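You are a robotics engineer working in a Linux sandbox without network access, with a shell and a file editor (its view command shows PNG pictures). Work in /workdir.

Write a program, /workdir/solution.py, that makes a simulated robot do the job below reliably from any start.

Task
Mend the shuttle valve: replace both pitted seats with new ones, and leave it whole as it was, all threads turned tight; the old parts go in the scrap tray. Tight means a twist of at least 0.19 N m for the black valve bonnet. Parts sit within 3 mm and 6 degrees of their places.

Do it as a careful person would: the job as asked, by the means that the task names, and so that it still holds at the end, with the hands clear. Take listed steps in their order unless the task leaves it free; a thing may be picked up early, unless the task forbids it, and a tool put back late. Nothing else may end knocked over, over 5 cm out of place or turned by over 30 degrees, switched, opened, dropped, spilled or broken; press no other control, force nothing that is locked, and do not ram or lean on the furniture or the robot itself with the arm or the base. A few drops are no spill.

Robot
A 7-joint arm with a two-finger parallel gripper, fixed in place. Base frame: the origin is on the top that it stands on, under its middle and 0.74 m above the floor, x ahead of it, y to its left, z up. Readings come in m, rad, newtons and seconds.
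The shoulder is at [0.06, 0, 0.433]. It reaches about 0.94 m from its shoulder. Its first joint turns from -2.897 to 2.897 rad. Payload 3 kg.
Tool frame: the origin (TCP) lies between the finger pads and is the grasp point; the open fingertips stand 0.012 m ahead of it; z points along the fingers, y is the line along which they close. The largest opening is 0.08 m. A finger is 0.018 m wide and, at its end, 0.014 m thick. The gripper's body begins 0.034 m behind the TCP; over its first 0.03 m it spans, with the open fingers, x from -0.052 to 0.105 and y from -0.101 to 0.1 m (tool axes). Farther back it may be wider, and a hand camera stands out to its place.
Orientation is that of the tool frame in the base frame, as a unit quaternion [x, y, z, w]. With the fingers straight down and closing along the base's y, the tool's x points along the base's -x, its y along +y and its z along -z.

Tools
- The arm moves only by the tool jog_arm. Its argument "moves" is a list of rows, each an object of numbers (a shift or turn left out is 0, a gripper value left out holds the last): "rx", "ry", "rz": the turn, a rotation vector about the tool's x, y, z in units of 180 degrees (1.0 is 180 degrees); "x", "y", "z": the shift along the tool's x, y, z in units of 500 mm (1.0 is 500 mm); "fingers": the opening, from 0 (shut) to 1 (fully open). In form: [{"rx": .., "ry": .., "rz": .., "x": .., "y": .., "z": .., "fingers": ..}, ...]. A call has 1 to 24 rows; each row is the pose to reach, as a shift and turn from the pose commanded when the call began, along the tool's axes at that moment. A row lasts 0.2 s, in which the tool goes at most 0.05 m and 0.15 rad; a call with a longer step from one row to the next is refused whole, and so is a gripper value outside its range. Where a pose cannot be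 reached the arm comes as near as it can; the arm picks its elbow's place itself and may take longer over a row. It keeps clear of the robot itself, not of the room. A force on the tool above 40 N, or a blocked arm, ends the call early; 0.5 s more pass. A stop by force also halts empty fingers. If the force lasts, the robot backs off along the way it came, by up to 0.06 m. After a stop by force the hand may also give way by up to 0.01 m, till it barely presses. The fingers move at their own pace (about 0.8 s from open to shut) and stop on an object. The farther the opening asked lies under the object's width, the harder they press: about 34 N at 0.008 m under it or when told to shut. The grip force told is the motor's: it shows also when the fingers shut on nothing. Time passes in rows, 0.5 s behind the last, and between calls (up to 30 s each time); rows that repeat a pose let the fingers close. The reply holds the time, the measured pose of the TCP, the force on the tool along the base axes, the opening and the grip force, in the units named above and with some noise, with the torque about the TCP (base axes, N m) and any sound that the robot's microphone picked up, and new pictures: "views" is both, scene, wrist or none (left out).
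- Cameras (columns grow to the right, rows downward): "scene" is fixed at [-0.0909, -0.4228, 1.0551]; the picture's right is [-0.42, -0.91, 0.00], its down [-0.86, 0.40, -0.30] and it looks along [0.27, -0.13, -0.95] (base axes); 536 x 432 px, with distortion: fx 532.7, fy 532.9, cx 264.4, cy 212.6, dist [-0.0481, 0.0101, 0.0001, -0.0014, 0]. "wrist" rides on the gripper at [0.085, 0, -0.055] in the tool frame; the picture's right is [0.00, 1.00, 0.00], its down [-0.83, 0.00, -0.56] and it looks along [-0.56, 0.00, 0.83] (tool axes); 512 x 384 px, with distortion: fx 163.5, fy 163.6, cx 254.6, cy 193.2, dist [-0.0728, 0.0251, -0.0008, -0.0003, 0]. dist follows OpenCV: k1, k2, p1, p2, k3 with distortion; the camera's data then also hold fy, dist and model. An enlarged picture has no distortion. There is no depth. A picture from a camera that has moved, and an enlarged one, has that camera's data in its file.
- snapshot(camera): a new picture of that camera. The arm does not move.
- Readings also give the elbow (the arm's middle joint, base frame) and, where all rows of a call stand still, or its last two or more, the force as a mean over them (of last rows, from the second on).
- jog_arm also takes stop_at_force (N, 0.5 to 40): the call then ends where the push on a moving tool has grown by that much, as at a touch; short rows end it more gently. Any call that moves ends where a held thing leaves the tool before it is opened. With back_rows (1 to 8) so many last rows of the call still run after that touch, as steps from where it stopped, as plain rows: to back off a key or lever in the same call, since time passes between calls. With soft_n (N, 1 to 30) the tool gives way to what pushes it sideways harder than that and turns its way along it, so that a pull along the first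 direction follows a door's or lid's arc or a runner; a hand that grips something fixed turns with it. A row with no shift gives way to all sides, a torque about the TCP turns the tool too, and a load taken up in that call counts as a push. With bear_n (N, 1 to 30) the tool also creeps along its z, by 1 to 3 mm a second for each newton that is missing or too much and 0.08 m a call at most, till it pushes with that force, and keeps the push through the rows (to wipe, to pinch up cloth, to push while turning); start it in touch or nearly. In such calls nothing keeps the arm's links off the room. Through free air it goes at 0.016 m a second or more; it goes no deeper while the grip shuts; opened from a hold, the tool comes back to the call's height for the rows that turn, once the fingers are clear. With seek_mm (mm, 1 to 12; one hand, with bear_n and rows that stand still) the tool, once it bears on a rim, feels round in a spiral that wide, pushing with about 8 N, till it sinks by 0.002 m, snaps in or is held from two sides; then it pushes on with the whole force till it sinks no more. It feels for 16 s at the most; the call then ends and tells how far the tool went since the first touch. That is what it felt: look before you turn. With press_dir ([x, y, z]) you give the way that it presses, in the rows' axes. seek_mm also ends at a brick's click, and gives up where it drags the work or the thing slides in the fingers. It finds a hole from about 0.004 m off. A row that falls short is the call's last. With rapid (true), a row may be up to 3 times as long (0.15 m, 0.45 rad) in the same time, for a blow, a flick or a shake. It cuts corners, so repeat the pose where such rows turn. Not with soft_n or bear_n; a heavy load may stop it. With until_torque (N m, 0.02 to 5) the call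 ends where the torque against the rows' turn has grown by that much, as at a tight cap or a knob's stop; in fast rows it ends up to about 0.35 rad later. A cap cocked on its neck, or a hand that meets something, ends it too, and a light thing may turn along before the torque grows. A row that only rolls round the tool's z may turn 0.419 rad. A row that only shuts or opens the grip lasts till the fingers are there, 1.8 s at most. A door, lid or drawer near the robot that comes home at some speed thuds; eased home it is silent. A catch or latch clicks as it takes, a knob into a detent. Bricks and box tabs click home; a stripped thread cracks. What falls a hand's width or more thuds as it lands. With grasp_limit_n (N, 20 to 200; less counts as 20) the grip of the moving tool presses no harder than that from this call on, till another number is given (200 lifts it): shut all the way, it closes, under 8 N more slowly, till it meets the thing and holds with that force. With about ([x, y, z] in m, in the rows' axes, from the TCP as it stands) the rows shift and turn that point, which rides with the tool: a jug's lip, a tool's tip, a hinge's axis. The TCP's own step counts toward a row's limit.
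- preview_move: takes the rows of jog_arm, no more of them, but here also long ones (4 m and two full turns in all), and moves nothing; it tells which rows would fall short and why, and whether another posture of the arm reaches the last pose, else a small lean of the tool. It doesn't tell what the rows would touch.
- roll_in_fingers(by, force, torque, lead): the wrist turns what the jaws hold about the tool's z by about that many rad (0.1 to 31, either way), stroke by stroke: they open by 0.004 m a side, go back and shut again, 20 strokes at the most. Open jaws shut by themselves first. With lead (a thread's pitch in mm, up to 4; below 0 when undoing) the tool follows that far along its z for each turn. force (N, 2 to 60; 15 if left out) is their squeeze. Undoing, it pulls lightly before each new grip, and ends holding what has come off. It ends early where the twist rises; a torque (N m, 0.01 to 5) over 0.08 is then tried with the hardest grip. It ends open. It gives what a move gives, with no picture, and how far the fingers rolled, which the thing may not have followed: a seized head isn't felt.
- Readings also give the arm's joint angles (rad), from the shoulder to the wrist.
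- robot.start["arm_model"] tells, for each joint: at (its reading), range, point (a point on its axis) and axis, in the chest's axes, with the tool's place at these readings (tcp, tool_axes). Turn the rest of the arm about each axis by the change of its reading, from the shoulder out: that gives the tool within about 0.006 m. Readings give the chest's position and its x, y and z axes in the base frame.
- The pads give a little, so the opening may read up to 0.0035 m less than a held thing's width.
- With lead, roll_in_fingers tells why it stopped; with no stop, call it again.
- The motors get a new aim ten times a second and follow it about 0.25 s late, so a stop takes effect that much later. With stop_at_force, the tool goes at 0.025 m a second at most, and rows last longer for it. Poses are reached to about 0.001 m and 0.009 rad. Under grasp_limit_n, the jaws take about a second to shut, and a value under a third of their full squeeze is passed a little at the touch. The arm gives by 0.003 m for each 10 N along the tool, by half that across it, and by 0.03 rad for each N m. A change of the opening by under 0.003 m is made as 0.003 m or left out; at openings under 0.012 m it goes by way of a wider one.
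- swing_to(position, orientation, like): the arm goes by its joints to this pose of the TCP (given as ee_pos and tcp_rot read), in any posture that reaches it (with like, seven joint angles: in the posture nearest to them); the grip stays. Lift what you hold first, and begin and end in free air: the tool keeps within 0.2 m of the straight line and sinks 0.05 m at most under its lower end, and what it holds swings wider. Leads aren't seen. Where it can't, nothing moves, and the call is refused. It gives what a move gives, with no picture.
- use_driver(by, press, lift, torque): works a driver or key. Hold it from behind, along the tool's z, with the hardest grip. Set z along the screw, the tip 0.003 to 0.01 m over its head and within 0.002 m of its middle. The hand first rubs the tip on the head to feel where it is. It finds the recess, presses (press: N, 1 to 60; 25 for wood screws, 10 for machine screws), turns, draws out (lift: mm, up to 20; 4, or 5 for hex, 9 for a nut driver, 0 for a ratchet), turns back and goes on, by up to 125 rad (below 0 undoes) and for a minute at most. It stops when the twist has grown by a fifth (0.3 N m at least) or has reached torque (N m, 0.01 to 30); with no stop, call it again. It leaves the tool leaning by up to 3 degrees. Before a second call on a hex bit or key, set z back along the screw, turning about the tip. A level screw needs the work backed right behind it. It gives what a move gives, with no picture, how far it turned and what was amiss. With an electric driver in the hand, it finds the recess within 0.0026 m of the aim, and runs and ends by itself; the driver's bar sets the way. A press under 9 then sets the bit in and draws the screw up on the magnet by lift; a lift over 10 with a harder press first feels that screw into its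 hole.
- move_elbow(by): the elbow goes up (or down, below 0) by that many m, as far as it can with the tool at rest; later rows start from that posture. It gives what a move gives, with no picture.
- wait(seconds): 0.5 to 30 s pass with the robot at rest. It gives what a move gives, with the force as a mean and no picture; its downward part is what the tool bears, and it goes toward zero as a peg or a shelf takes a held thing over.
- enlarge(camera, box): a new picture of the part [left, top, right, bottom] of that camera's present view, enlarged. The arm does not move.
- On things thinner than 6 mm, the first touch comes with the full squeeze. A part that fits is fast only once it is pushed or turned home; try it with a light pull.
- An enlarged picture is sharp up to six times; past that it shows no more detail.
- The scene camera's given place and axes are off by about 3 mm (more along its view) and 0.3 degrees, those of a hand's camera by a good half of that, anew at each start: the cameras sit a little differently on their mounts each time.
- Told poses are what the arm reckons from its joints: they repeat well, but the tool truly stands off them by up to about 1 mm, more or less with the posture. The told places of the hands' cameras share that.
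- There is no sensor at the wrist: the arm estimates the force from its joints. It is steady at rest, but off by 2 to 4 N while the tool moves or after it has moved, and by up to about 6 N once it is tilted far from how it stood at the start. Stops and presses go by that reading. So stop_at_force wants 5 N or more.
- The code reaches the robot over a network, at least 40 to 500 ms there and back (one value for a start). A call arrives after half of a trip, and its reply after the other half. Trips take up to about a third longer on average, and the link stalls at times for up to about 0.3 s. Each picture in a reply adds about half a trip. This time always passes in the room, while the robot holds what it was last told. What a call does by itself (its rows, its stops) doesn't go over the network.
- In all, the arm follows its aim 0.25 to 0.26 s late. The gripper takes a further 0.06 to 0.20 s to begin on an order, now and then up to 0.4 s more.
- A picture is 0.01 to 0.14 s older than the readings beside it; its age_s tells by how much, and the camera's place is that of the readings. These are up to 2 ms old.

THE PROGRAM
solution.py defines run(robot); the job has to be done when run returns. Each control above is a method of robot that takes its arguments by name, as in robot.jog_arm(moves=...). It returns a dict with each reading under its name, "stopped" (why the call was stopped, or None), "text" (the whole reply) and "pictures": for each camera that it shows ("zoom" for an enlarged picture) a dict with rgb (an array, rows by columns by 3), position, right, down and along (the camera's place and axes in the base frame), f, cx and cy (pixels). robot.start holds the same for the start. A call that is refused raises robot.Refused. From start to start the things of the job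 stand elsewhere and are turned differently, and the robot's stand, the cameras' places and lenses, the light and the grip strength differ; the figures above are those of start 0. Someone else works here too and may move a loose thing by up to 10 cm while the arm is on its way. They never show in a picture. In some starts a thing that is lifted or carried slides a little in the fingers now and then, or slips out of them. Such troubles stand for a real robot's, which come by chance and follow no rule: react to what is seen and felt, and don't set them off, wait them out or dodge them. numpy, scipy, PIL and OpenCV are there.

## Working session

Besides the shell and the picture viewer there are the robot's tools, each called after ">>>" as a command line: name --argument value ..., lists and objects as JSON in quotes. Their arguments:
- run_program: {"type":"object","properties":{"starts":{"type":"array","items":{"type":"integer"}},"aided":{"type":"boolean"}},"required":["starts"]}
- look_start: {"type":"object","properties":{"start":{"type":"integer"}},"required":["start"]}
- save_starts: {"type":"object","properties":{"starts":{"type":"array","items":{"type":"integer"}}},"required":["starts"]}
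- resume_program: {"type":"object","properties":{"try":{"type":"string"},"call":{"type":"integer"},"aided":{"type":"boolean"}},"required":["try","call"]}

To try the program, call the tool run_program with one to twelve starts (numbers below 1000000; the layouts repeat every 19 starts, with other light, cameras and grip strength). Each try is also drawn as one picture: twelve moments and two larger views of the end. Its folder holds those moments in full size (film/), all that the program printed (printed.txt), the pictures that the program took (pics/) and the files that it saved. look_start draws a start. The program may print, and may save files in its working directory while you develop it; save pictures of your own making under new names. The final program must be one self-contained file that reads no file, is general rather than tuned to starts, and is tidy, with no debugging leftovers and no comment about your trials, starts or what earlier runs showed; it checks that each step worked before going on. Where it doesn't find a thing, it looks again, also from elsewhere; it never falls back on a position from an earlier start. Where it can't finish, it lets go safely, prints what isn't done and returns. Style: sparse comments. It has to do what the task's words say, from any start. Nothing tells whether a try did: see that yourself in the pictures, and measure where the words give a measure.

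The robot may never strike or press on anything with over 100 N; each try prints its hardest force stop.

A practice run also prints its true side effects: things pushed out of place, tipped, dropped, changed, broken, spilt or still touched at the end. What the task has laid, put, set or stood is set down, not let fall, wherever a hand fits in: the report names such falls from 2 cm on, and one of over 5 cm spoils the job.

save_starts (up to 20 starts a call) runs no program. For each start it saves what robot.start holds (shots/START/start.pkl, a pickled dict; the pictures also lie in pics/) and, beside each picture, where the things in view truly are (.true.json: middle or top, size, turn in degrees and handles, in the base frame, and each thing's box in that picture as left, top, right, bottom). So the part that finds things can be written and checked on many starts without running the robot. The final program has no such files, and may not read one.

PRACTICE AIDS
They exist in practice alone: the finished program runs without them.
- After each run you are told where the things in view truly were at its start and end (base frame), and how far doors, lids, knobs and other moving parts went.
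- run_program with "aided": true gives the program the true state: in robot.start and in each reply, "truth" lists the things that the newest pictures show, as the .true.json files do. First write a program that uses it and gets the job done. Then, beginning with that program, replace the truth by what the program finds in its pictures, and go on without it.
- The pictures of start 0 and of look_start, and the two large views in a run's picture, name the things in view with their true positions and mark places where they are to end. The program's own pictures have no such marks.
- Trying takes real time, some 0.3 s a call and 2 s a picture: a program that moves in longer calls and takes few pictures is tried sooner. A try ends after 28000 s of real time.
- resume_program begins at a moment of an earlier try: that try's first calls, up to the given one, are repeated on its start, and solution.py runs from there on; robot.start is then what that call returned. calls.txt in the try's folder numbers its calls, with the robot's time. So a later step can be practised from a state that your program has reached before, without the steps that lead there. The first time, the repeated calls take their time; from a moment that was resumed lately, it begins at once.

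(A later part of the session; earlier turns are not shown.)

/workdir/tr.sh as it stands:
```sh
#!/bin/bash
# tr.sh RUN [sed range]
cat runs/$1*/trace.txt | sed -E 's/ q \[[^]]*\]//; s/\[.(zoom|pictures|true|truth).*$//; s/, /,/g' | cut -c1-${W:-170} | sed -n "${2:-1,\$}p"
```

View /workdir/runs/020_start0/film.png

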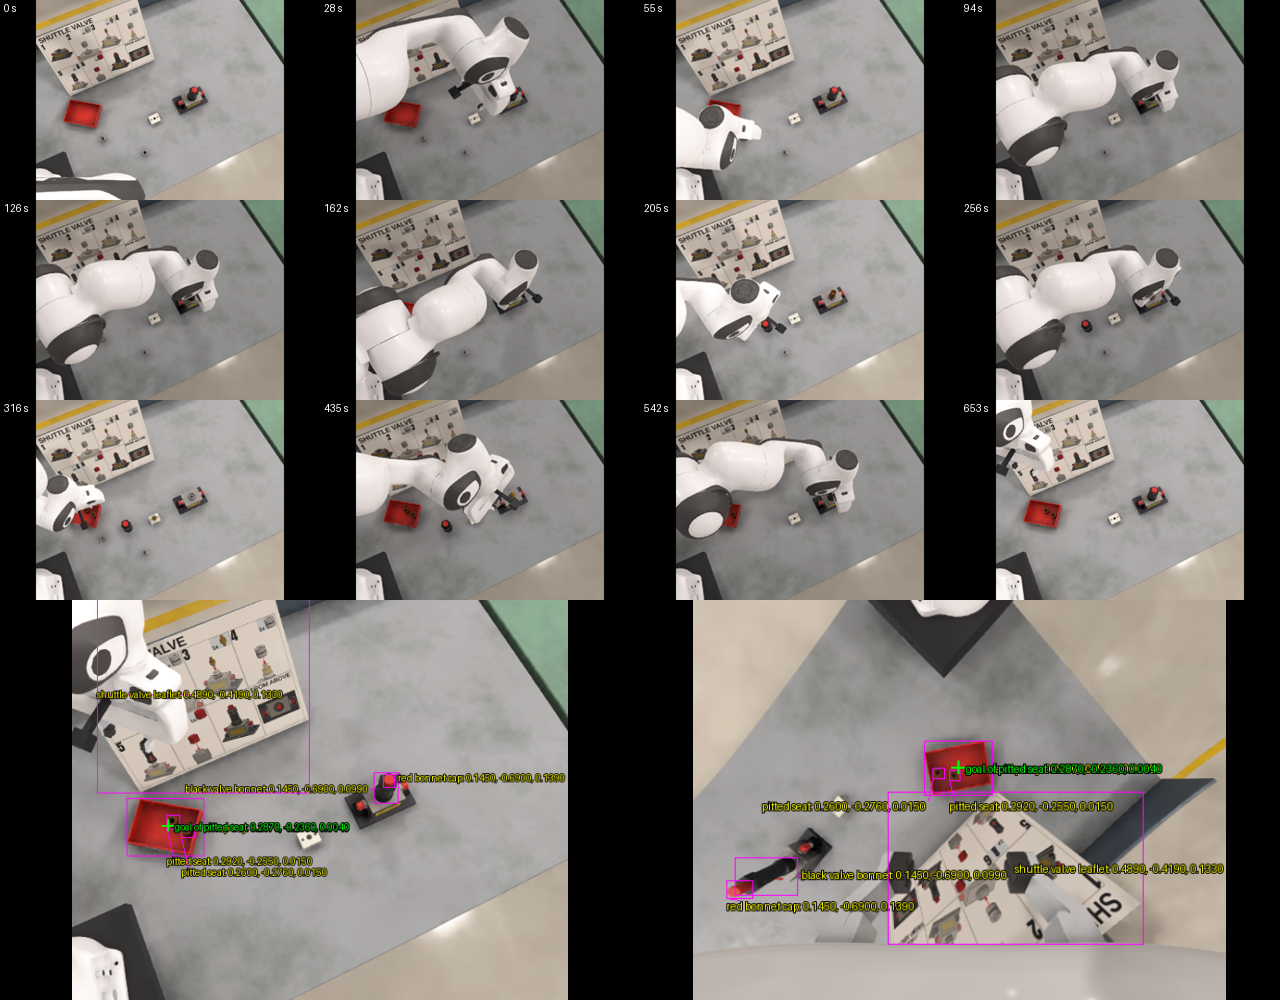

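```bash
cd /workdir && cat runs/020_start0/printed.txt; ./tr.sh 020 1,60
```

```text
The valve is mended.
== survey
  #1 swing t 3.9 [0.0663,-0.5825,0.4005] F [-1.5,-1.2,-0.8] Mz -0.31 g 0.0801  
  #2 wait t 5.3 [0.0663,-0.5825,0.4005] F [-1.5,-1.2,-0.8] Mz -0.32 g 0.0801  
== calibrate
   -> True
  #5 swing t 8.5 [0.3456,-0.508,0.4004] F [-1.4,0.0,-1.4] Mz -0.19 g 0.0801  
  #6 wait t 9.9 [0.345,-0.5083,0.3997] F [-0.5,-0.5,-1.6] Mz -0.15 g 0.0801  
   leaflet 0.50 [ 0.394 -0.419  0.   ] 270
== find_fixture     
  #8 swing t 14.5 [0.1313,-0.6157,0.3397] F [-0.2,-2.1,0.8] Mz -0.19 g 0.0801  
  #9 wait t 15.8 [0.1312,-0.6157,0.3398] F [-0.2,-2.1,0.8] Mz -0.18 g 0.0801  
     match BODY sup 0.70 foot [145.1,-690.7,-0.0] d [6.7,-1.7,-0.0] tilt 0.0 yaw -90.0 g/b 0.97 
     match HOLDER sup 0.65 foot [135.3,-511.2,0.0] d [0.1,-0.4,0.0] tilt 0.0 yaw -89.9 g/b 1.04 
== find_fixture     
  #13 swing t 21.6 [0.3324,-0.2933,0.3398] F [0.2,-0.9,0.3] Mz -0.15 g 0.0801  
  #14 wait t 23.0 [0.3325,-0.2933,0.3397] F [0.2,-0.8,0.2] Mz -0.16 g 0.0801  
     match TRAY sup 0.51 foot [288.0,-236.4,0.0] d [5.6,2.6,0.0] tilt 0.0 yaw 54.5 g/b 1.10 
== search new lower seat
  #17 swing t 27.6 [0.1366,-0.5114,0.3396] F [-0.7,-1.1,-0.4] Mz -0.2 g 0.0801  
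  #18 wait t 28.9 [0.1365,-0.5114,0.3396] F [-0.7,-1.1,-0.3] Mz -0.19 g 0.0801  
     match SEAT sup 0.56 foot [20.1,-413.5,-1.0] d [8.3,2.2,-4.6] tilt 1.5 yaw 0.0 g/b 0.98 ANY
  #21 swing t 33.7 [0.072,-0.4887,0.2069] F [0.3,-2.6,-0.5] Mz -0.19 g 0.0801  
  #22 swing t 35.6 [0.0217,-0.4132,0.1299] F [2.7,-4.0,0.7] Mz -0.1 g 0.0801  
  #23 wait t 37.0 [0.0218,-0.4135,0.13] F [2.7,-4.0,0.8] Mz -0.08 g 0.0801  
     match SEAT sup 0.70 foot [20.9,-413.3,0.1] d [0.2,0.4,-3.4] tilt 0.2 yaw -0.0 g/b 0.98 ANY
== search new upper seat
  #25 swing t 40.6 [0.0736,-0.4884,0.2074] F [0.2,-1.6,-1.6] Mz 0.0 g 0.0801  
  #26 swing t 42.5 [0.1354,-0.5109,0.3399] F [-0.8,-1.2,-1.2] Mz -0.24 g 0.0801  
  #27 wait t 43.9 [0.1352,-0.5111,0.3399] F [-0.8,-1.4,-1.1] Mz -0.24 g 0.0801  
     match SEAT sup 0.50 foot [147.8,-276.3,-0.1] d [2.6,-2.5,-3.7] tilt 0.9 yaw -0.0 g/b 0.98 ANY
  #30 swing t 48.3 [0.074,-0.4578,0.1978] F [1.6,-2.9,0.6] Mz -0.06 g 0.0801  
  #31 swing t 50.3 [0.1481,-0.2761,0.13] F [-0.4,-3.3,-1.0] Mz -0.13 g 0.0801  
  #32 wait t 51.7 [0.148,-0.2761,0.1294] F [-0.4,-3.8,-1.0] Mz -0.01 g 0.0801  
     match SEAT sup 0.76 foot [148.1,-275.5,0.1] d [0.4,0.8,-3.5] tilt 0.0 yaw 0.0 g/b 0.97 ANY
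== reach 
  #34 jog_a t 54.8 [0.148,-0.2761,0.1294] F [-0.5,-3.8,-1.1] Mz -0.01 g 0.0559  
  #35 swing t 57.1 [0.1104,-0.3225,0.2069] F [-0.6,-3.1,-0.9] Mz 0.08 g 0.0559  
   REFUSED swing_to it found no way there; nothing moved
  #36 jog_a t 58.5 [0.1144,-0.3216,0.2179] F [0.0,-2.4,-1.2] Mz -0.06 g 0.0559  
  #37 jog_a t 59.5 [0.1224,-0.314,0.2199] F [-1.7,-2.6,-0.2] Mz 0.05 g 0.0559  
  #38 jog_a t 60.6 [0.1336,-0.2993,0.2134] F [-1.0,-4.9,-1.3] Mz 0.0 g 0.0559  
  #39 jog_a t 61.8 [0.1472,-0.2765,0.2002] F [0.2,-3.6,0.1] Mz -0.17 g 0.0559  
  #40 swing t 64.1 [0.0456,-0.5509,0.3349] F [1.9,-0.9,-1.2] Mz -0.09 g 0.0559  
  #41 swing t 66.3 [0.1453,-0.6902,0.2064] F [-1.7,-1.9,-0.8] Mz -0.02 g 0.0559  
  #42 wait t 67.7 [0.1451,-0.6902,0.2068] F [-1.7,-1.9,-0.8] Mz -0.03 g 0.0559  
     match BONNET sup 0.69 foot [145.3,-690.4,53.9] d [0.1,0.4,-0.1] tilt 0.0 yaw -90.2 g/b 0.97 
  #44 jog_a t 70.2 [0.1455,-0.6906,0.172] F [-1.5,-2.7,0.5] Mz 0.04 g 0.0559  
     match BONNET sup 0.69 foot [145.5,-691.2,53.9] d [0.3,-0.8,0.0] tilt 0.0 yaw -90.0 g/b 0.96 
  #46 jog_a t 72.3 [0.1464,-0.6907,0.172] F [-1.6,-2.2,0.1] Mz 0.13 g 0.0559  
  #47 jog_a t 76.6 [0.1454,-0.6911,0.1215] F [0.3,-3.1,1.2] Mz 0.01 g 0.0559  
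== unscrew
  #48 jog_a t 78.6 [0.1453,-0.6911,0.1215] F [0.2,-3.2,1.3] Mz -0.01 g 0.0359  
  #49 jog_a t 82.5 [0.1461,-0.69,0.1221] F [1.3,0.7,0.5] Mz 0.08 g 0.0359  
  #50 jog_a t 86.2 [0.1453,-0.6912,0.1221] F [-1.6,-1.5,-1.1] Mz -0.06 g 0.0359  
  #51 jog_a t 90.1 [0.1462,-0.6899,0.1229] F [1.6,1.4,-0.2] Mz -0.36 g 0.0359  
  #52 jog_a t 94.0 [0.1453,-0.6912,0.123] F [1.5,-1.4,-0.4] Mz -0.05 g 0.036  
  #53 jog_a t 97.9 [0.1463,-0.6898,0.1237] F [-0.1,1.2,-0.1] Mz -0.08 g 0.0359  
  #54 jog_a t 101.8 [0.1454,-0.6909,0.1239] F [-0.6,-1.8,0.4] Mz 0.05 g 0.036  
  #55 jog_a t 105.6 [0.1459,-0.69,0.1242] F [0.1,1.4,-0.7] Mz -0.11 g 0.0359  
  #56 jog_a t 109.7 [0.1454,-0.691,0.1237] F [0.1,-0.7,0.2] Mz -0.02 g 0.0359  
```

```bash
cd /workdir && ./tr.sh 020 | grep -n "==\|match\|REFUSED\|!!\|->" | sed -n '20,200p' | cut -c1-140; ./tr.sh 020 | tail -62
```

```text
81:== set_aside bonnet
86:== is_bare 
87:   -> True
88:     match BONNET sup 0.60 foot [150.4,-389.7,109.6] d [-0.2,-0.3,-0.2] tilt 0.3 yaw -150.0 g/b 0.96 
89:== lower  
93:== let_go bonnet 
96:     match BONNET sup 0.68 foot [149.8,-389.6,-0.0] d [-0.2,0.4,-0.0] tilt 0.0 yaw -150.0 g/b 0.95 
98:== pick old upper seat 
103:     match SEAT sup 0.76 foot [145.8,-690.5,93.1] d [0.6,0.2,0.1] tilt 0.0 yaw -0.0 g/b 1.58 
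105:     match SEAT sup 0.80 foot [145.9,-690.4,93.1] d [0.1,0.0,0.0] tilt 0.0 yaw -0.0 g/b 1.58 
111:== discard old upper seat
115:     match SEAT sup 0.79 foot [260.4,-276.0,110.0] d [-0.1,-0.5,-0.1] tilt 0.4 yaw 34.2 g/b 1.61 
116:     match TRAY sup 0.39 foot [287.8,-236.9,-0.0] d [-0.2,-0.5,-0.0] tilt 0.0 yaw 54.7 g/b 1.10 
117:== lower   
122:== let_go old upper seat 
125:     match SEAT sup 0.77 foot [260.3,-276.1,4.3] d [0.3,0.0,0.3] tilt 0.0 yaw 34.1 g/b 1.60 
127:== pick shuttle 
132:     match SHUTTLE sup 0.66 foot [145.8,-690.4,67.1] d [0.7,0.3,0.1] tilt 0.0 yaw 0.0 g/b 2.08 
134:     match SHUTTLE sup 0.68 foot [145.6,-690.9,67.3] d [-0.2,-0.5,0.2] tilt 0.0 yaw 0.0 g/b 2.03 
140:== insert shuttle 
144:     match SHUTTLE sup 0.73 foot [135.9,-511.4,44.4] d [0.3,0.1,-0.6] tilt 0.5 yaw 29.8 g/b 2.04 
145:     match HOLDER sup 0.65 foot [135.8,-510.0,-0.2] d [0.5,1.1,-0.2] tilt 0.0 yaw -90.0 g/b 1.04 
146:== lower   
150:== let_go shuttle 
153:     match SHUTTLE sup 0.71 foot [135.1,-510.0,5.0] d [-0.7,0.1,-0.0] tilt 0.0 yaw 29.8 g/b 2.06 
155:== pick old lower seat 
159:     match SEAT sup 0.75 foot [145.8,-690.9,58.0] d [0.7,-0.2,-0.0] tilt 0.0 yaw -0.0 g/b 1.55 
161:     match SEAT sup 0.72 foot [146.3,-691.0,58.4] d [0.5,-0.1,0.4] tilt 0.0 yaw 0.0 g/b 1.55 
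167:== discard old lower seat
171:     match SEAT sup 0.87 foot [291.9,-255.0,109.4] d [-0.5,-0.1,-0.7] tilt 0.3 yaw 14.3 g/b 1.59 
172:     match TRAY sup 0.43 foot [287.6,-237.0,0.1] d [-0.2,-0.0,0.1] tilt 0.0 yaw 54.6 g/b 1.09 
173:== lower   
177:== let_go old lower seat 
180:     match SEAT sup 0.86 foot [292.4,-254.8,4.4] d [0.4,0.1,0.3] tilt 0.0 yaw 14.3 g/b 1.62 
182:== pick new lower seat 
188:     match SEAT sup 0.71 foot [21.1,-413.3,-0.0] d [0.2,0.0,-0.0] tilt 0.0 yaw -0.0 g/b 0.97 
190:     match SEAT sup 0.75 foot [20.6,-413.1,-0.1] d [-0.5,0.1,-0.1] tilt 0.0 yaw -0.0 g/b 0.97 
196:== insert new lower seat 
200:     match SEAT sup 0.82 foot [145.7,-691.1,96.8] d [0.3,-0.0,0.1] tilt 0.1 yaw -0.0 g/b 0.98 
201:     match NECK sup 0.76 foot [145.2,-690.2,54.5] d [-0.4,0.9,0.5] tilt 0.0 yaw -90.0 g/b 0.97 
202:== lower   
213:     match SEAT sup 0.80 foot [145.6,-691.5,96.7] d [-0.1,-0.1,0.1] tilt 0.0 yaw -10.1 g/b 0.98 
214:     match NECK sup 0.72 foot [145.3,-690.4,54.5] d [-0.3,0.7,0.5] tilt 0.0 yaw -90.0 g/b 0.97 
215:== lower   
219:== let_go new lower seat 
222:     match SEAT sup 0.79 foot [145.1,-690.7,58.3] d [-0.2,-0.2,0.3] tilt 0.0 yaw -10.1 g/b 0.99 
224:== pick shuttle 
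228:     match SHUTTLE sup 0.57 foot [135.2,-509.6,5.0] d [0.1,0.4,0.0] tilt 0.0 yaw 29.8 g/b 2.11 
230:     match SHUTTLE sup 0.71 foot [135.1,-510.3,5.0] d [-0.1,-0.8,-0.0] tilt 0.0 yaw 29.8 g/b 2.05 
236:== insert shuttle 
240:     match SHUTTLE sup 0.71 foot [146.4,-690.4,110.6] d [0.7,0.9,-0.3] tilt 0.3 yaw 29.8 g/b 2.04 
241:     match SEAT sup 0.72 foot [145.2,-689.8,58.5] d [0.1,0.8,0.3] tilt 0.0 yaw -10.1 g/b 0.98 
242:== lower   
246:== let_go shuttle 
249:     match SHUTTLE sup 0.72 foot [144.6,-690.6,67.0] d [-0.6,-0.8,-0.0] tilt 0.0 yaw 29.8 g/b 2.02 
251:== pick new upper seat 
258:     match SEAT sup 0.66 foot [147.9,-275.0,0.0] d [-0.2,0.5,0.0] tilt 0.0 yaw 0.0 g/b 0.98 
260:     match SEAT sup 0.81 foot [147.8,-275.4,-0.3] d [-0.1,-0.4,-0.3] tilt 0.0 yaw 0.0 g/b 0.97 
266:== insert new upper seat 
273:     match SEAT sup 0.78 foot [146.1,-691.9,136.6] d [0.2,0.0,-0.1] tilt 0.2 yaw -40.1 g/b 0.98 
274:     match SHUTTLE sup 0.73 foot [145.2,-690.7,67.3] d [0.6,-0.1,0.3] tilt 0.0 yaw 29.8 g/b 2.07 
275:== lower   
279:== let_go new upper seat 
282:     match SEAT sup 0.77 foot [144.6,-691.1,93.2] d [-0.6,-0.4,0.2] tilt 0.0 yaw -40.1 g/b 0.98 
284:== pick bonnet 
289:     match BONNET sup 0.68 foot [149.7,-390.3,-0.1] d [-0.1,-0.6,-0.1] tilt 0.0 yaw -150.0 g/b 0.96 
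291:     match BONNET sup 0.67 foot [149.3,-390.2,-0.2] d [-0.4,0.1,-0.1] tilt 0.0 yaw -150.0 g/b 0.95 
297:== insert bonnet 
302:     match BONNET sup 0.59 foot [146.3,-690.7,145.3] d [0.6,0.0,0.2] tilt 0.2 yaw -160.2 g/b 0.96 
303:     match NECK sup 0.67 foot [145.9,-690.5,54.2] d [0.3,0.6,0.2] tilt 0.0 yaw -90.0 g/b 0.98 
304:== lower   
310:== let_go bonnet 
313:     match BONNET sup 0.69 foot [145.8,-690.3,59.9] d [-0.1,0.2,-0.1] tilt 0.0 yaw -160.2 g/b 0.96 
315:== reach 
319:     match BONNET sup 0.69 foot [146.0,-690.4,59.9] d [0.3,-0.1,-0.0] tilt 0.0 yaw -160.3 g/b 0.96 
321:     match BONNET sup 0.62 foot [145.9,-690.7,60.1] d [-0.1,-0.3,0.2] tilt 0.0 yaw -160.3 g/b 0.96 
324:== screw_down
379:     match BONNET sup 0.69 foot [146.1,-690.1,54.0] d [0.1,0.6,0.0] tilt 0.0 yaw -160.5 g/b 0.96 
381:== review 
384:     match SEAT sup 0.67 foot [292.2,-255.2,4.4] d [-0.2,-0.4,-0.0] tilt 0.0 yaw 14.3 g/b 1.65 
385:     match SEAT sup 0.50 foot [260.6,-276.7,4.4] d [0.6,-0.6,-0.0] tilt 0.0 yaw 34.0 g/b 1.63 
== screw_down
  #286 jog_a t 513.5 [0.1459,-0.69,0.1287] F [0.5,-1.6,1.9] Mz -0.04 g 0.0359  
  #287 jog_a t 517.4 [0.1454,-0.6908,0.1281] F [-2.7,-1.3,1.1] Mz -0.04 g 0.0359  
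  #288 jog_a t 521.8 [0.1463,-0.6902,0.1276] F [0.5,-0.9,-0.5] Mz -0.09 g 0.0359  
  #289 jog_a t 525.7 [0.1454,-0.6909,0.1269] F [-2.0,-5.6,-1.0] Mz 0.04 g 0.0359  
  #290 jog_a t 529.8 [0.1455,-0.6902,0.127] F [-1.7,1.3,2.0] Mz 0.0 g 0.0359  
  #291 jog_a t 533.6 [0.1454,-0.6905,0.1265] F [-1.1,0.6,0.4] Mz -0.03 g 0.0359  
  #292 jog_a t 537.7 [0.1462,-0.69,0.1263] F [2.0,0.9,1.1] Mz 0.03 g 0.0359  
  #293 jog_a t 541.6 [0.1454,-0.691,0.1257] F [-2.6,-3.3,-0.6] Mz 0.05 g 0.0359  
  #294 jog_a t 546.0 [0.1461,-0.6901,0.126] F [0.9,-3.1,0.3] Mz -0.1 g 0.0359  
  #295 jog_a t 550.0 [0.1454,-0.6908,0.1254] F [-0.5,-0.1,0.0] Mz 0.14 g 0.0359  
  #296 jog_a t 554.1 [0.1461,-0.69,0.1254] F [0.9,-3.2,0.0] Mz 0.05 g 0.0359  
  #297 jog_a t 557.9 [0.1454,-0.6907,0.1248] F [-0.9,-2.4,-0.3] Mz -0.02 g 0.0359  
  #298 jog_a t 562.2 [0.1462,-0.69,0.1251] F [0.5,0.0,0.2] Mz -0.04 g 0.0359  
  #299 jog_a t 566.1 [0.1454,-0.6909,0.1245] F [-1.7,-4.4,0.1] Mz 0.02 g 0.0359  
  #300 jog_a t 570.1 [0.1461,-0.6898,0.1245] F [-1.2,2.3,1.7] Mz -0.08 g 0.0359  
  #301 jog_a t 574.0 [0.1457,-0.6908,0.1238] F [-3.3,-5.7,0.5] Mz 0.0 g 0.0359  
  #302 jog_a t 577.9 [0.1462,-0.69,0.1237] F [1.1,0.5,0.9] Mz 0.15 g 0.0359  
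  #303 jog_a t 581.8 [0.1453,-0.6912,0.1233] F [-0.2,-4.5,2.2] Mz 0.04 g 0.0359  
  #304 jog_a t 585.7 [0.1464,-0.6901,0.1239] F [1.3,0.1,1.5] Mz -0.01 g 0.0359  
  #305 jog_a t 589.5 [0.1453,-0.6908,0.1233] F [-2.6,-3.0,-0.5] Mz 0.13 g 0.0359  
  #306 jog_a t 593.6 [0.146,-0.6899,0.1229] F [0.9,0.2,1.2] Mz -0.03 g 0.0359  
  #307 jog_a t 594.9 [0.1461,-0.69,0.1228] F [2.0,-3.0,-0.5] Mz -0.17 g 0.0359  
  #308 jog_a t 596.1 [0.1461,-0.6901,0.1228] F [1.0,-3.2,0.2] Mz 0.02 g 0.0359  
  #309 jog_a t 597.4 [0.1461,-0.6902,0.1227] F [-0.1,-1.9,-0.8] Mz -0.03 g 0.0359  
  #310 jog_a t 598.7 [0.1461,-0.6903,0.1227] F [0.3,-0.8,0.0] Mz -0.08 g 0.0359  
  #311 jog_a t 599.9 [0.1461,-0.6904,0.1226] F [-0.2,-3.7,-1.8] Mz -0.02 g 0.0359  
  #312 jog_a t 601.2 [0.146,-0.6904,0.1226] F [2.0,-2.7,0.9] Mz -0.16 g 0.0359  
  #313 jog_a t 602.5 [0.146,-0.6905,0.1224] F [-0.2,-2.4,0.7] Mz -0.02 g 0.0359  
  #314 jog_a t 604.5 [0.1459,-0.6906,0.1224] F [0.8,-2.8,-1.0] Mz -0.09 g 0.0359  
  #315 jog_a t 605.7 [0.1458,-0.6906,0.1224] F [1.6,-5.3,-3.0] Mz -0.08 g 0.0359  
  #316 jog_a t 607.0 [0.1458,-0.6907,0.1223] F [1.8,-2.9,-4.3] Mz 0.08 g 0.0359  
  #317 jog_a t 608.3 [0.1457,-0.6907,0.1223] F [0.8,-3.8,-2.3] Mz -0.02 g 0.0359  
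  #318 jog_a t 609.5 [0.1456,-0.6907,0.1222] F [-1.0,-2.9,-4.1] Mz 0.04 g 0.0359  
  #319 jog_a t 610.8 [0.1455,-0.6908,0.1222] F [-0.2,-2.3,-1.5] Mz 0.04 g 0.0359  
  #320 jog_a t 612.0 [0.1456,-0.6907,0.1223] F [0.6,-2.9,-3.1] Mz -0.03 g 0.0359  
  #321 jog_a t 616.1 [0.1457,-0.6901,0.1241] F [-1.5,0.5,0.5] Mz -0.02 g 0.0359  
  #322 jog_a t 617.4 [0.1457,-0.6901,0.1241] F [-0.3,-1.0,1.2] Mz -0.13 g 0.0359  
  #323 jog_a t 618.6 [0.1457,-0.6901,0.1241] F [-0.4,-0.6,1.3] Mz 0.17 g 0.0359  
  #324 jog_a t 619.9 [0.1457,-0.6902,0.124] F [1.2,0.7,-0.4] Mz 0.13 g 0.0359  
  #325 jog_a t 621.2 [0.1457,-0.6902,0.124] F [-1.7,0.1,1.7] Mz 0.05 g 0.0359  
  #326 jog_a t 622.5 [0.1457,-0.6902,0.1239] F [-1.1,0.9,0.7] Mz 0.16 g 0.0359  
  #327 jog_a t 624.5 [0.1457,-0.6902,0.1239] F [0.2,1.1,2.9] Mz 0.05 g 0.0359  
  #328 jog_a t 625.8 [0.1457,-0.6902,0.1238] F [0.6,-1.8,1.8] Mz 0.11 g 0.0359  
  #329 jog_a t 627.0 [0.1457,-0.6902,0.1238] F [0.2,-1.0,1.7] Mz 0.08 g 0.0359  
  #330 jog_a t 628.3 [0.1457,-0.6903,0.1237] F [1.0,-2.2,2.1] Mz -0.03 g 0.0359  
  #331 jog_a t 629.7 [0.1456,-0.6903,0.1237] F [0.1,-2.8,2.0] Mz -0.17 g 0.0359  
  #332 jog_a t 630.9 [0.1456,-0.6903,0.1236] F [0.1,-2.3,3.2] Mz 0.06 g 0.0359  
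  #333 jog_a t 632.2 [0.1456,-0.6903,0.1236] F [0.1,-1.9,3.1] Mz 0.07 g 0.0359  
  #334 jog_a t 633.5 [0.1454,-0.6904,0.1236] F [0.6,-2.4,-0.4] Mz 0.38 g 0.0359  
  #335 jog_a t 634.8 [0.1454,-0.6904,0.1236] F [-2.4,-0.9,0.8] Mz 0.39 g 0.0359  
  #336 jog_a t 639.0 [0.1455,-0.6902,0.1231] F [0.4,0.4,1.3] Mz 0.05 g 0.036  
  #337 jog_a t 640.8 [0.1462,-0.6901,0.123] F [0.5,-0.5,-0.5] Mz 0.82 g 0.0381  
  #338 jog_a t 642.1 [0.1459,-0.6909,0.1228] F [1.3,-1.7,-0.7] Mz -0.06 g 0.0559  
  #339 jog_a t 643.6 [0.146,-0.6903,0.1784] F [1.8,-1.2,-0.2] Mz -0.06 g 0.0559  
     match BONNET sup 0.69 foot [146.1,-690.1,54.0] d [0.1,0.6,0.0] tilt 0.0 yaw -160.5 g/b 0.96 
  #341 jog_a t 646.0 [0.1461,-0.6903,0.2273] F [-0.7,-3.7,1.3] Mz -0.1 g 0.0559  
== review 
  #342 swing t 649.3 [0.3368,-0.2885,0.3399] F [0.8,-2.0,1.3] Mz 0.07 g 0.0559  
  #343 wait t 650.7 [0.3368,-0.2886,0.3399] F [1.0,-2.1,1.2] Mz 0.03 g 0.0559  
     match SEAT sup 0.67 foot [292.2,-255.2,4.4] d [-0.2,-0.4,-0.0] tilt 0.0 yaw 14.3 g/b 1.65 
     match SEAT sup 0.50 foot [260.6,-276.7,4.4] d [0.6,-0.6,-0.0] tilt 0.0 yaw 34.0 g/b 1.63 
```

```bash
cd /workdir && W=230 ./tr.sh 020 196,223; sed -n 33,50p runs/020_start0/trace.txt | cut -c1-200; grep -c REFUSED runs/020_start0/trace.txt
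```

```text
== insert new lower seat 
  #175 swing t 341.0 [0.1463,-0.6914,0.1453] F [0.4,-2.7,-1.1] Mz 0.12 g 0.023  
  #176 wait t 342.4 [0.1461,-0.6915,0.1457] F [0.5,-2.7,-1.0] Mz 0.11 g 0.023  
  #177 jog_a t 343.6 [0.1456,-0.6911,0.1193] F [-1.0,-1.5,0.4] Mz -0.02 g 0.023  
     match SEAT sup 0.82 foot [145.7,-691.1,96.8] d [0.3,-0.0,0.1] tilt 0.1 yaw -0.0 g/b 0.98 
     match NECK sup 0.76 foot [145.2,-690.2,54.5] d [-0.4,0.9,0.5] tilt 0.0 yaw -90.0 g/b 0.97 
== lower   
  #180 jog_a t 346.2 [0.1454,-0.6896,0.096] F [0.7,-2.5,0.1] Mz -0.02 g 0.023  
  #181 jog_a t 348.6 [0.1453,-0.6904,0.0863] F [0.2,-1.6,0.4] Mz 0.04 g 0.023 stopped in row 7: the force on the tool changed by as much a 
  #182 wait t 350.0 [0.1451,-0.6901,0.0862] F [2.5,-2.9,-1.2] Mz 0.01 g 0.023  
  #183 jog_a t 351.1 [0.1451,-0.69,0.0891] F [-0.9,-2.7,-1.9] Mz 0.02 g 0.0231  
  #184 jog_a t 352.7 [0.1454,-0.6904,0.0863] F [1.0,-3.5,-0.2] Mz -0.11 g 0.023 stopped in row 3: the force on the tool changed by as much a 
  #185 wait t 354.1 [0.1454,-0.6904,0.0863] F [1.2,-3.2,-0.3] Mz -0.1 g 0.023  
  #186 jog_a t 356.1 [0.1448,-0.6903,0.1514] F [-0.3,-3.8,-1.6] Mz -0.15 g 0.023  
  #187 swing t 357.5 [0.1455,-0.6912,0.1454] F [-0.9,-2.5,0.3] Mz -0.07 g 0.023  
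  #188 wait t 358.9 [0.1457,-0.6913,0.1452] F [-0.6,-3.3,1.3] Mz 0.02 g 0.023  
  #189 jog_a t 360.2 [0.1455,-0.6914,0.1191] F [0.4,-2.3,-0.4] Mz -0.03 g 0.023  
     match SEAT sup 0.80 foot [145.6,-691.5,96.7] d [-0.1,-0.1,0.1] tilt 0.0 yaw -10.1 g/b 0.98 
     match NECK sup 0.72 foot [145.3,-690.4,54.5] d [-0.3,0.7,0.5] tilt 0.0 yaw -90.0 g/b 0.97 
== lower   
  #192 jog_a t 362.7 [0.1451,-0.6898,0.097] F [-0.5,-2.2,0.6] Mz -0.07 g 0.023  
  #193 jog_a t 365.2 [0.1452,-0.6903,0.0828] F [1.4,-1.8,-0.1] Mz 0.05 g 0.023  
  #194 jog_a t 366.8 [0.145,-0.6905,0.0804] F [-0.2,-1.4,-0.9] Mz 0.08 g 0.023  
== let_go new lower seat 
  #195 jog_a t 368.1 [0.145,-0.6905,0.0804] F [-0.3,-1.0,-0.6] Mz 0.01 g 0.0381  
  #196 jog_a t 369.6 [0.1447,-0.6905,0.1154] F [0.8,-2.7,-1.7] Mz -0.04 g 0.0381  
     match SEAT sup 0.79 foot [145.1,-690.7,58.3] d [-0.2,-0.2,0.3] tilt 0.0 yaw -10.1 g/b 0.99 
  #198 jog_a t 371.4 [0.1447,-0.6907,0.1454] F [0.3,-3.4,-3.5] Mz -0.13 g 0.0381  
  #32 wait t 51.7 [0.148, -0.2761, 0.1294] F [-0.4, -3.8, -1.0] Mz -0.01 g 0.0801 q [-1.48, 0.24, -0.04, 2.91, -1.01, -0.01, 0.01]  
     match SEAT sup 0.76 foot [148.1, -275.5, 0.1] d [0.4, 0.8, -3.5] tilt 0.0 yaw 0.0 g/b 0.97 ANY
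== reach 
  #34 jog_a t 54.8 [0.148, -0.2761, 0.1294] F [-0.5, -3.8, -1.1] Mz -0.01 g 0.0559 q [-1.48, 0.23, -0.04, 2.91, -1.01, -0.01, 0.01]  
  #35 swing t 57.1 [0.1104, -0.3225, 0.2069] F [-0.6, -3.1, -0.9] Mz 0.08 g 0.0559 q [-0.85, -0.13, -0.7, 2.94, -1.06, 0.26, 0.0]  
   REFUSED swing_to it found no way there; nothing moved
  #36 jog_a t 58.5 [0.1144, -0.3216, 0.2179] F [0.0, -2.4, -1.2] Mz -0.06 g 0.0559 q [-0.84, -0.19, -0.71, 2.96, -1.0, 0.3, -0.04]  
  #37 jog_a t 59.5 [0.1224, -0.314, 0.2199] F [-1.7, -2.6, -0.2] Mz 0.05 g 0.0559 q [-0.82, -0.23, -0.72, 2.98, -0.92, 0.31, -0.1]  
  #38 jog_a t 60.6 [0.1336, -0.2993, 0.2134] F [-1.0, -4.9, -1.3] Mz 0.0 g 0.0559 q [-0.74, -0.24, -0.77, 3.0, -0.78, 0.31, -0.2]  
  #39 jog_a t 61.8 [0.1472, -0.2765, 0.2002] F [0.2, -3.6, 0.1] Mz -0.17 g 0.0559 q [-0.61, -0.22, -0.84, 3.03, -0.59, 0.31, -0.34]  
  #40 swing t 64.1 [0.0456, -0.5509, 0.3349] F [1.9, -0.9, -1.2] Mz -0.09 g 0.0559 q [-0.81, 0.11, -0.71, 2.28, -0.56, 0.69, 0.06]  
  #41 swing t 66.3 [0.1453, -0.6902, 0.2064] F [-1.7, -1.9, -0.8] Mz -0.02 g 0.0559 q [-1.44, 0.72, -0.02, 1.6, 0.01, 0.83, 0.12]  
  #42 wait t 67.7 [0.1451, -0.6902, 0.2068] F [-1.7, -1.9, -0.8] Mz -0.03 g 0.0559 q [-1.44, 0.72, -0.02, 1.6, 0.01, 0.82, 0.12]  
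     match BONNET sup 0.69 foot [145.3, -690.4, 53.9] d [0.1, 0.4, -0.1] tilt 0.0 yaw -90.2 g/b 0.97 
  #44 jog_a t 70.2 [0.1455, -0.6906, 0.172] F [-1.5, -2.7, 0.5] Mz 0.04 g 0.0559 q [-1.43, 0.79, -0.02, 1.59, 0.02, 0.77, 0.12]  
     match BONNET sup 0.69 foot [145.5, -691.2, 53.9] d [0.3, -0.8, 0.0] tilt 0.0 yaw -90.0 g/b 0.96 
  #46 jog_a t 72.3 [0.1464, -0.6907, 0.172] F [-1.6, -2.2, 0.1] Mz 0.13 g 0.0559 q [-1.43, 0.79, -0.02, 1.58, 0.02, 0.77, 0.12]  
  #47 jog_a t 76.6 [0.1454, -0.6911, 0.1215] F [0.3, -3.1, 1.2] Mz 0.01 g 0.0559 q [-1.43, 0.89, -0.02, 1.55, 0.02, 0.71, 0.11]  
1
```

>>> run_program --starts '[1,2,3,4,5,6,7,8,9]' --aided true

```text
start 1: the program ran to its end; ended at 589 s after 324 calls; force stops 0; side effects: none; picture: runs/021_start1/film.png
truly, at the start (base frame, m): new seat middle [0.326, 0.539, 0.011], turned -98.0 degrees; new seat middle [0.287, 0.302, 0.011], turned 118.0 degrees; black valve bonnet middle [0.255, 0.69, 0.099], turned 90.0 degrees; red bonnet cap middle [0.255, 0.69, 0.139], turned 90.0 degrees; scrap tray top [0.272, 0.19, 0.004], turned 22.0 degrees; shuttle valve leaflet middle [-0.062, 0.464, 0.133], turned 107.0 degrees
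truly, at the end (base frame, m): black valve bonnet middle [0.255, 0.69, 0.099], turned -170.0 degrees; red bonnet cap middle [0.255, 0.69, 0.139], turned -170.0 degrees; pitted seat middle [0.306, 0.171, 0.015], turned 7.0 degrees; pitted seat middle [0.315, 0.208, 0.015], turned -19.0 degrees; scrap tray top [0.272, 0.19, 0.004], turned 22.0 degrees; scrap tray middle [0.272, 0.19, 0.014], turned 22.0 degrees
The valve is mended.

start 2: the program ran to its end; ended at 653 s after 333 calls; force stops 0; side effects: none; picture: runs/021_start2/film.png
truly, at the start (base frame, m): new seat middle [0.631, 0.073, 0.011], turned 37.0 degrees; new seat middle [0.427, 0.103, 0.011], turned 108.0 degrees; black valve bonnet middle [0.64, 0.195, 0.099], turned 0.0 degrees; red bonnet cap middle [0.64, 0.195, 0.139], turned 0.0 degrees; scrap tray top [0.156, 0.278, 0.004], turned -118.0 degrees
truly, at the end (base frame, m): black valve bonnet middle [0.64, 0.195, 0.099], turned 100.0 degrees; red bonnet cap middle [0.64, 0.195, 0.139], turned 100.0 degrees; pitted seat middle [0.163, 0.29, 0.015], turned 132.0 degrees; pitted seat middle [0.178, 0.321, 0.015], turned 142.0 degrees; scrap tray top [0.156, 0.278, 0.004], turned -118.0 degrees; scrap tray middle [0.156, 0.278, 0.014], turned -118.0 degrees
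The valve is mended.

start 3: the program ran to its end; ended at 618 s after 338 calls; force stops 0; side effects: none; picture: runs/021_start3/film.png
truly, at the start (base frame, m): new seat middle [0.165, -0.337, 0.011], turned 86.0 degrees; new seat middle [0.179, -0.421, 0.011], turned 98.0 degrees; black valve bonnet middle [0.145, -0.69, 0.099], turned -90.0 degrees; red bonnet cap middle [0.145, -0.69, 0.139], turned -90.0 degrees; scrap tray top [0.002, -0.33, 0.004], turned -62.0 degrees; shuttle valve leaflet middle [0.389, -0.593, 0.133], turned -83.0 degrees; scrap tray middle [0.002, -0.33, 0.014], turned -62.0 degrees
truly, at the end (base frame, m): black valve bonnet middle [0.145, -0.69, 0.099], turned 20.0 degrees; red bonnet cap middle [0.145, -0.69, 0.139], turned 20.0 degrees; pitted seat middle [-0.004, -0.319, 0.015], turned -111.0 degrees; pitted seat middle [0.014, -0.35, 0.015], turned -171.0 degrees; scrap tray top [0.002, -0.33, 0.004], turned -62.0 degrees; scrap tray middle [0.002, -0.33, 0.014], turned -62.0 degrees
The valve is mended.

start 4: the program ran to its end; ended at 603 s after 323 calls; force stops 1, the hardest at 40 N; side effects: none; picture: runs/021_start4/film.png
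truly, at the start (base frame, m): new seat middle [0.59, 0.411, 0.011], turned -178.0 degrees; new seat middle [0.435, 0.241, 0.011], turned 9.0 degrees; black valve bonnet middle [0.31, 0.255, 0.099], turned 180.0 degrees; red bonnet cap middle [0.31, 0.255, 0.139], turned 180.0 degrees; scrap tray top [0.862, 0.18, 0.004], turned -15.0 degrees
truly, at the end (base frame, m): black valve bonnet middle [0.31, 0.255, 0.099], turned -50.0 degrees; red bonnet cap middle [0.31, 0.255, 0.139], turned -50.0 degrees; pitted seat middle [0.83, 0.159, 0.015], turned 95.0 degrees; pitted seat middle [0.812, 0.192, 0.015], turned 34.0 degrees; scrap tray top [0.862, 0.18, 0.004], turned -15.0 degrees; shuttle valve leaflet middle [0.453, -0.015, 0.133], turned 169.0 degrees; scrap tray middle [0.862, 0.18, 0.014], turned -15.0 degrees
The valve is mended.

start 5: the program ran to its end; ended at 679 s after 323 calls; force stops 1, the hardest at 40 N; side effects: none; picture: runs/021_start5/film.png
truly, at the start (base frame, m): new seat middle [0.17, 0.615, 0.011], turned 39.0 degrees; new seat middle [0.315, 0.659, 0.011], turned 33.0 degrees; black valve bonnet middle [0.195, 0.36, 0.099], turned -90.0 degrees; red bonnet cap middle [0.195, 0.36, 0.139], turned -90.0 degrees; scrap tray top [0.329, 0.545, 0.004], turned -85.0 degrees
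truly, at the end (base frame, m): black valve bonnet middle [0.195, 0.36, 0.099], turned -90.0 degrees; red bonnet cap middle [0.195, 0.36, 0.139], turned -90.0 degrees; pitted seat middle [0.33, 0.522, 0.015], turned -73.0 degrees; pitted seat middle [0.327, 0.567, 0.015], turned -84.0 degrees; scrap tray top [0.329, 0.545, 0.004], turned -85.0 degrees; scrap tray middle [0.329, 0.545, 0.014], turned -85.0 degrees; shuttle valve leaflet middle [0.575, 0.54, 0.133], turned -83.0 degrees
The valve is mended.

start 6: the program ran to its end; ended at 551 s after 335 calls; force stops 1, the hardest at 40 N; side effects: none; picture: runs/021_start6/film.png
truly, at the start (base frame, m): new seat middle [0.663, 0.446, 0.011], turned -9.0 degrees; new seat middle [0.637, 0.522, 0.011], turned -95.0 degrees; black valve bonnet middle [0.392, 0.117, 0.099], turned -135.0 degrees; red bonnet cap middle [0.392, 0.117, 0.139], turned -135.0 degrees; scrap tray top [0.844, 0.347, 0.004], turned -138.0 degrees
truly, at the end (base frame, m): black valve bonnet middle [0.392, 0.117, 0.099], turned -20.0 degrees; red bonnet cap middle [0.392, 0.117, 0.139], turned -20.0 degrees; pitted seat middle [0.844, 0.349, 0.015], turned 68.0 degrees; pitted seat middle [0.806, 0.316, 0.015], turned -22.0 degrees; scrap tray top [0.844, 0.347, 0.004], turned -138.0 degrees; shuttle valve leaflet middle [0.843, 0.036, 0.133], turned -124.0 degrees; scrap tray middle [0.844, 0.347, 0.014], turned -138.0 degrees
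The valve is mended.

start 7: the program ran to its end; ended at 629 s after 404 calls; force stops 0; side effects: none; picture: runs/021_start7/film.png
truly, at the start (base frame, m): new seat middle [0.526, 0.077, 0.011], turned 111.0 degrees; new seat middle [0.349, 0.264, 0.011], turned -167.0 degrees; black valve bonnet middle [0.392, 0.117, 0.099], turned -135.0 degrees; red bonnet cap middle [0.392, 0.117, 0.139], turned -135.0 degrees; scrap tray top [0.806, 0.405, 0.004], turned 80.0 degrees
truly, at the end (base frame, m): black valve bonnet middle [0.392, 0.117, 0.099], turned -10.0 degrees; red bonnet cap middle [0.392, 0.117, 0.139], turned -10.0 degrees; pitted seat middle [0.805, 0.424, 0.015], turned -96.0 degrees; pitted seat middle [0.78, 0.381, 0.015], turned -76.0 degrees; scrap tray top [0.806, 0.405, 0.004], turned 80.0 degrees; shuttle valve leaflet middle [0.815, 0.098, 0.133], turned -130.0 degrees; scrap tray middle [0.806, 0.405, 0.014], turned 80.0 degrees
!! pick new lower seat a part slipped out of the fingers # 166
found new lower seat [321.0, 275.0, 12.0] tilt 90 # 175
The valve is mended.

start 8: the program ran to its end; ended at 532 s after 325 calls; force stops 0; side effects: none; picture: runs/021_start8/film.png
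truly, at the start (base frame, m): new seat middle [0.689, 0.447, 0.011], turned 85.0 degrees; new seat middle [0.433, 0.234, 0.011], turned 147.0 degrees; black valve bonnet middle [0.31, 0.255, 0.099], turned 180.0 degrees; red bonnet cap middle [0.31, 0.255, 0.139], turned 180.0 degrees; scrap tray top [0.764, 0.176, 0.004], turned -174.0 degrees; shuttle valve leaflet middle [0.508, -0.133, 0.133], turned 173.0 degrees
truly, at the end (base frame, m): black valve bonnet middle [0.31, 0.255, 0.099], turned -60.0 degrees; red bonnet cap middle [0.31, 0.255, 0.139], turned -60.0 degrees; pitted seat middle [0.738, 0.187, 0.015], turned 115.0 degrees; pitted seat middle [0.74, 0.159, 0.015], turned 126.0 degrees; scrap tray top [0.764, 0.176, 0.004], turned -174.0 degrees; scrap tray middle [0.764, 0.176, 0.014], turned -174.0 degrees; shuttle valve leaflet middle [0.508, -0.133, 0.133], turned 173.0 degrees
The valve is mended.

start 9: the program ran to its end; ended at 604 s after 412 calls; force stops 0; side effects: none; picture: runs/021_start9/film.png
truly, at the start (base frame, m): new seat middle [0.381, 0.327, 0.011], turned -176.0 degrees; new seat middle [0.682, 0.424, 0.011], turned -125.0 degrees; black valve bonnet middle [0.392, 0.117, 0.099], turned -135.0 degrees; red bonnet cap middle [0.392, 0.117, 0.139], turned -135.0 degrees; scrap tray top [0.825, 0.298, 0.004], turned -143.0 degrees
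truly, at the end (base frame, m): new seat middle [0.393, 0.116, 0.069], turned 74.0 degrees; brass shuttle middle [0.393, 0.116, 0.087], turned -95.0 degrees; new seat middle [0.393, 0.116, 0.104], turned -24.0 degrees; black valve bonnet middle [0.499, 0.334, 0.019], turned -131.0 degrees; red bonnet cap middle [0.468, 0.361, 0.018], turned -131.0 degrees; pitted seat middle [0.822, 0.295, 0.015], turned -54.0 degrees; pitted seat middle [0.786, 0.266, 0.015], turned 152.0 degrees; scrap tray top [0.825, 0.298, 0.004], turned -143.0 degrees; shuttle valve leaflet middle [0.653, -0.063, 0.133], turned -132.0 degrees
!! insert new lower seat there is no clear way for the arm # 188
!! pick new upper seat a part slipped out of the fingers # 261
found new upper seat [502.0, 252.0, 13.0] tilt 86 # 277
found new upper seat [675.0, 444.0, 12.0] tilt 90 # 289
!! pick bonnet a part slipped out of the fingers # 372
found bonnet [402.0, 120.0, 22.0] tilt 88 # 399
!! pick bonnet the hand cannot get at the bonnet # 399
!! pick bonnet the hand cannot get at the bonnet # 405
!! pick bonnet the hand cannot get at the bonnet # 411
Not done, from fitting the bonnet on: the hand cannot get at the bonnet.
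```

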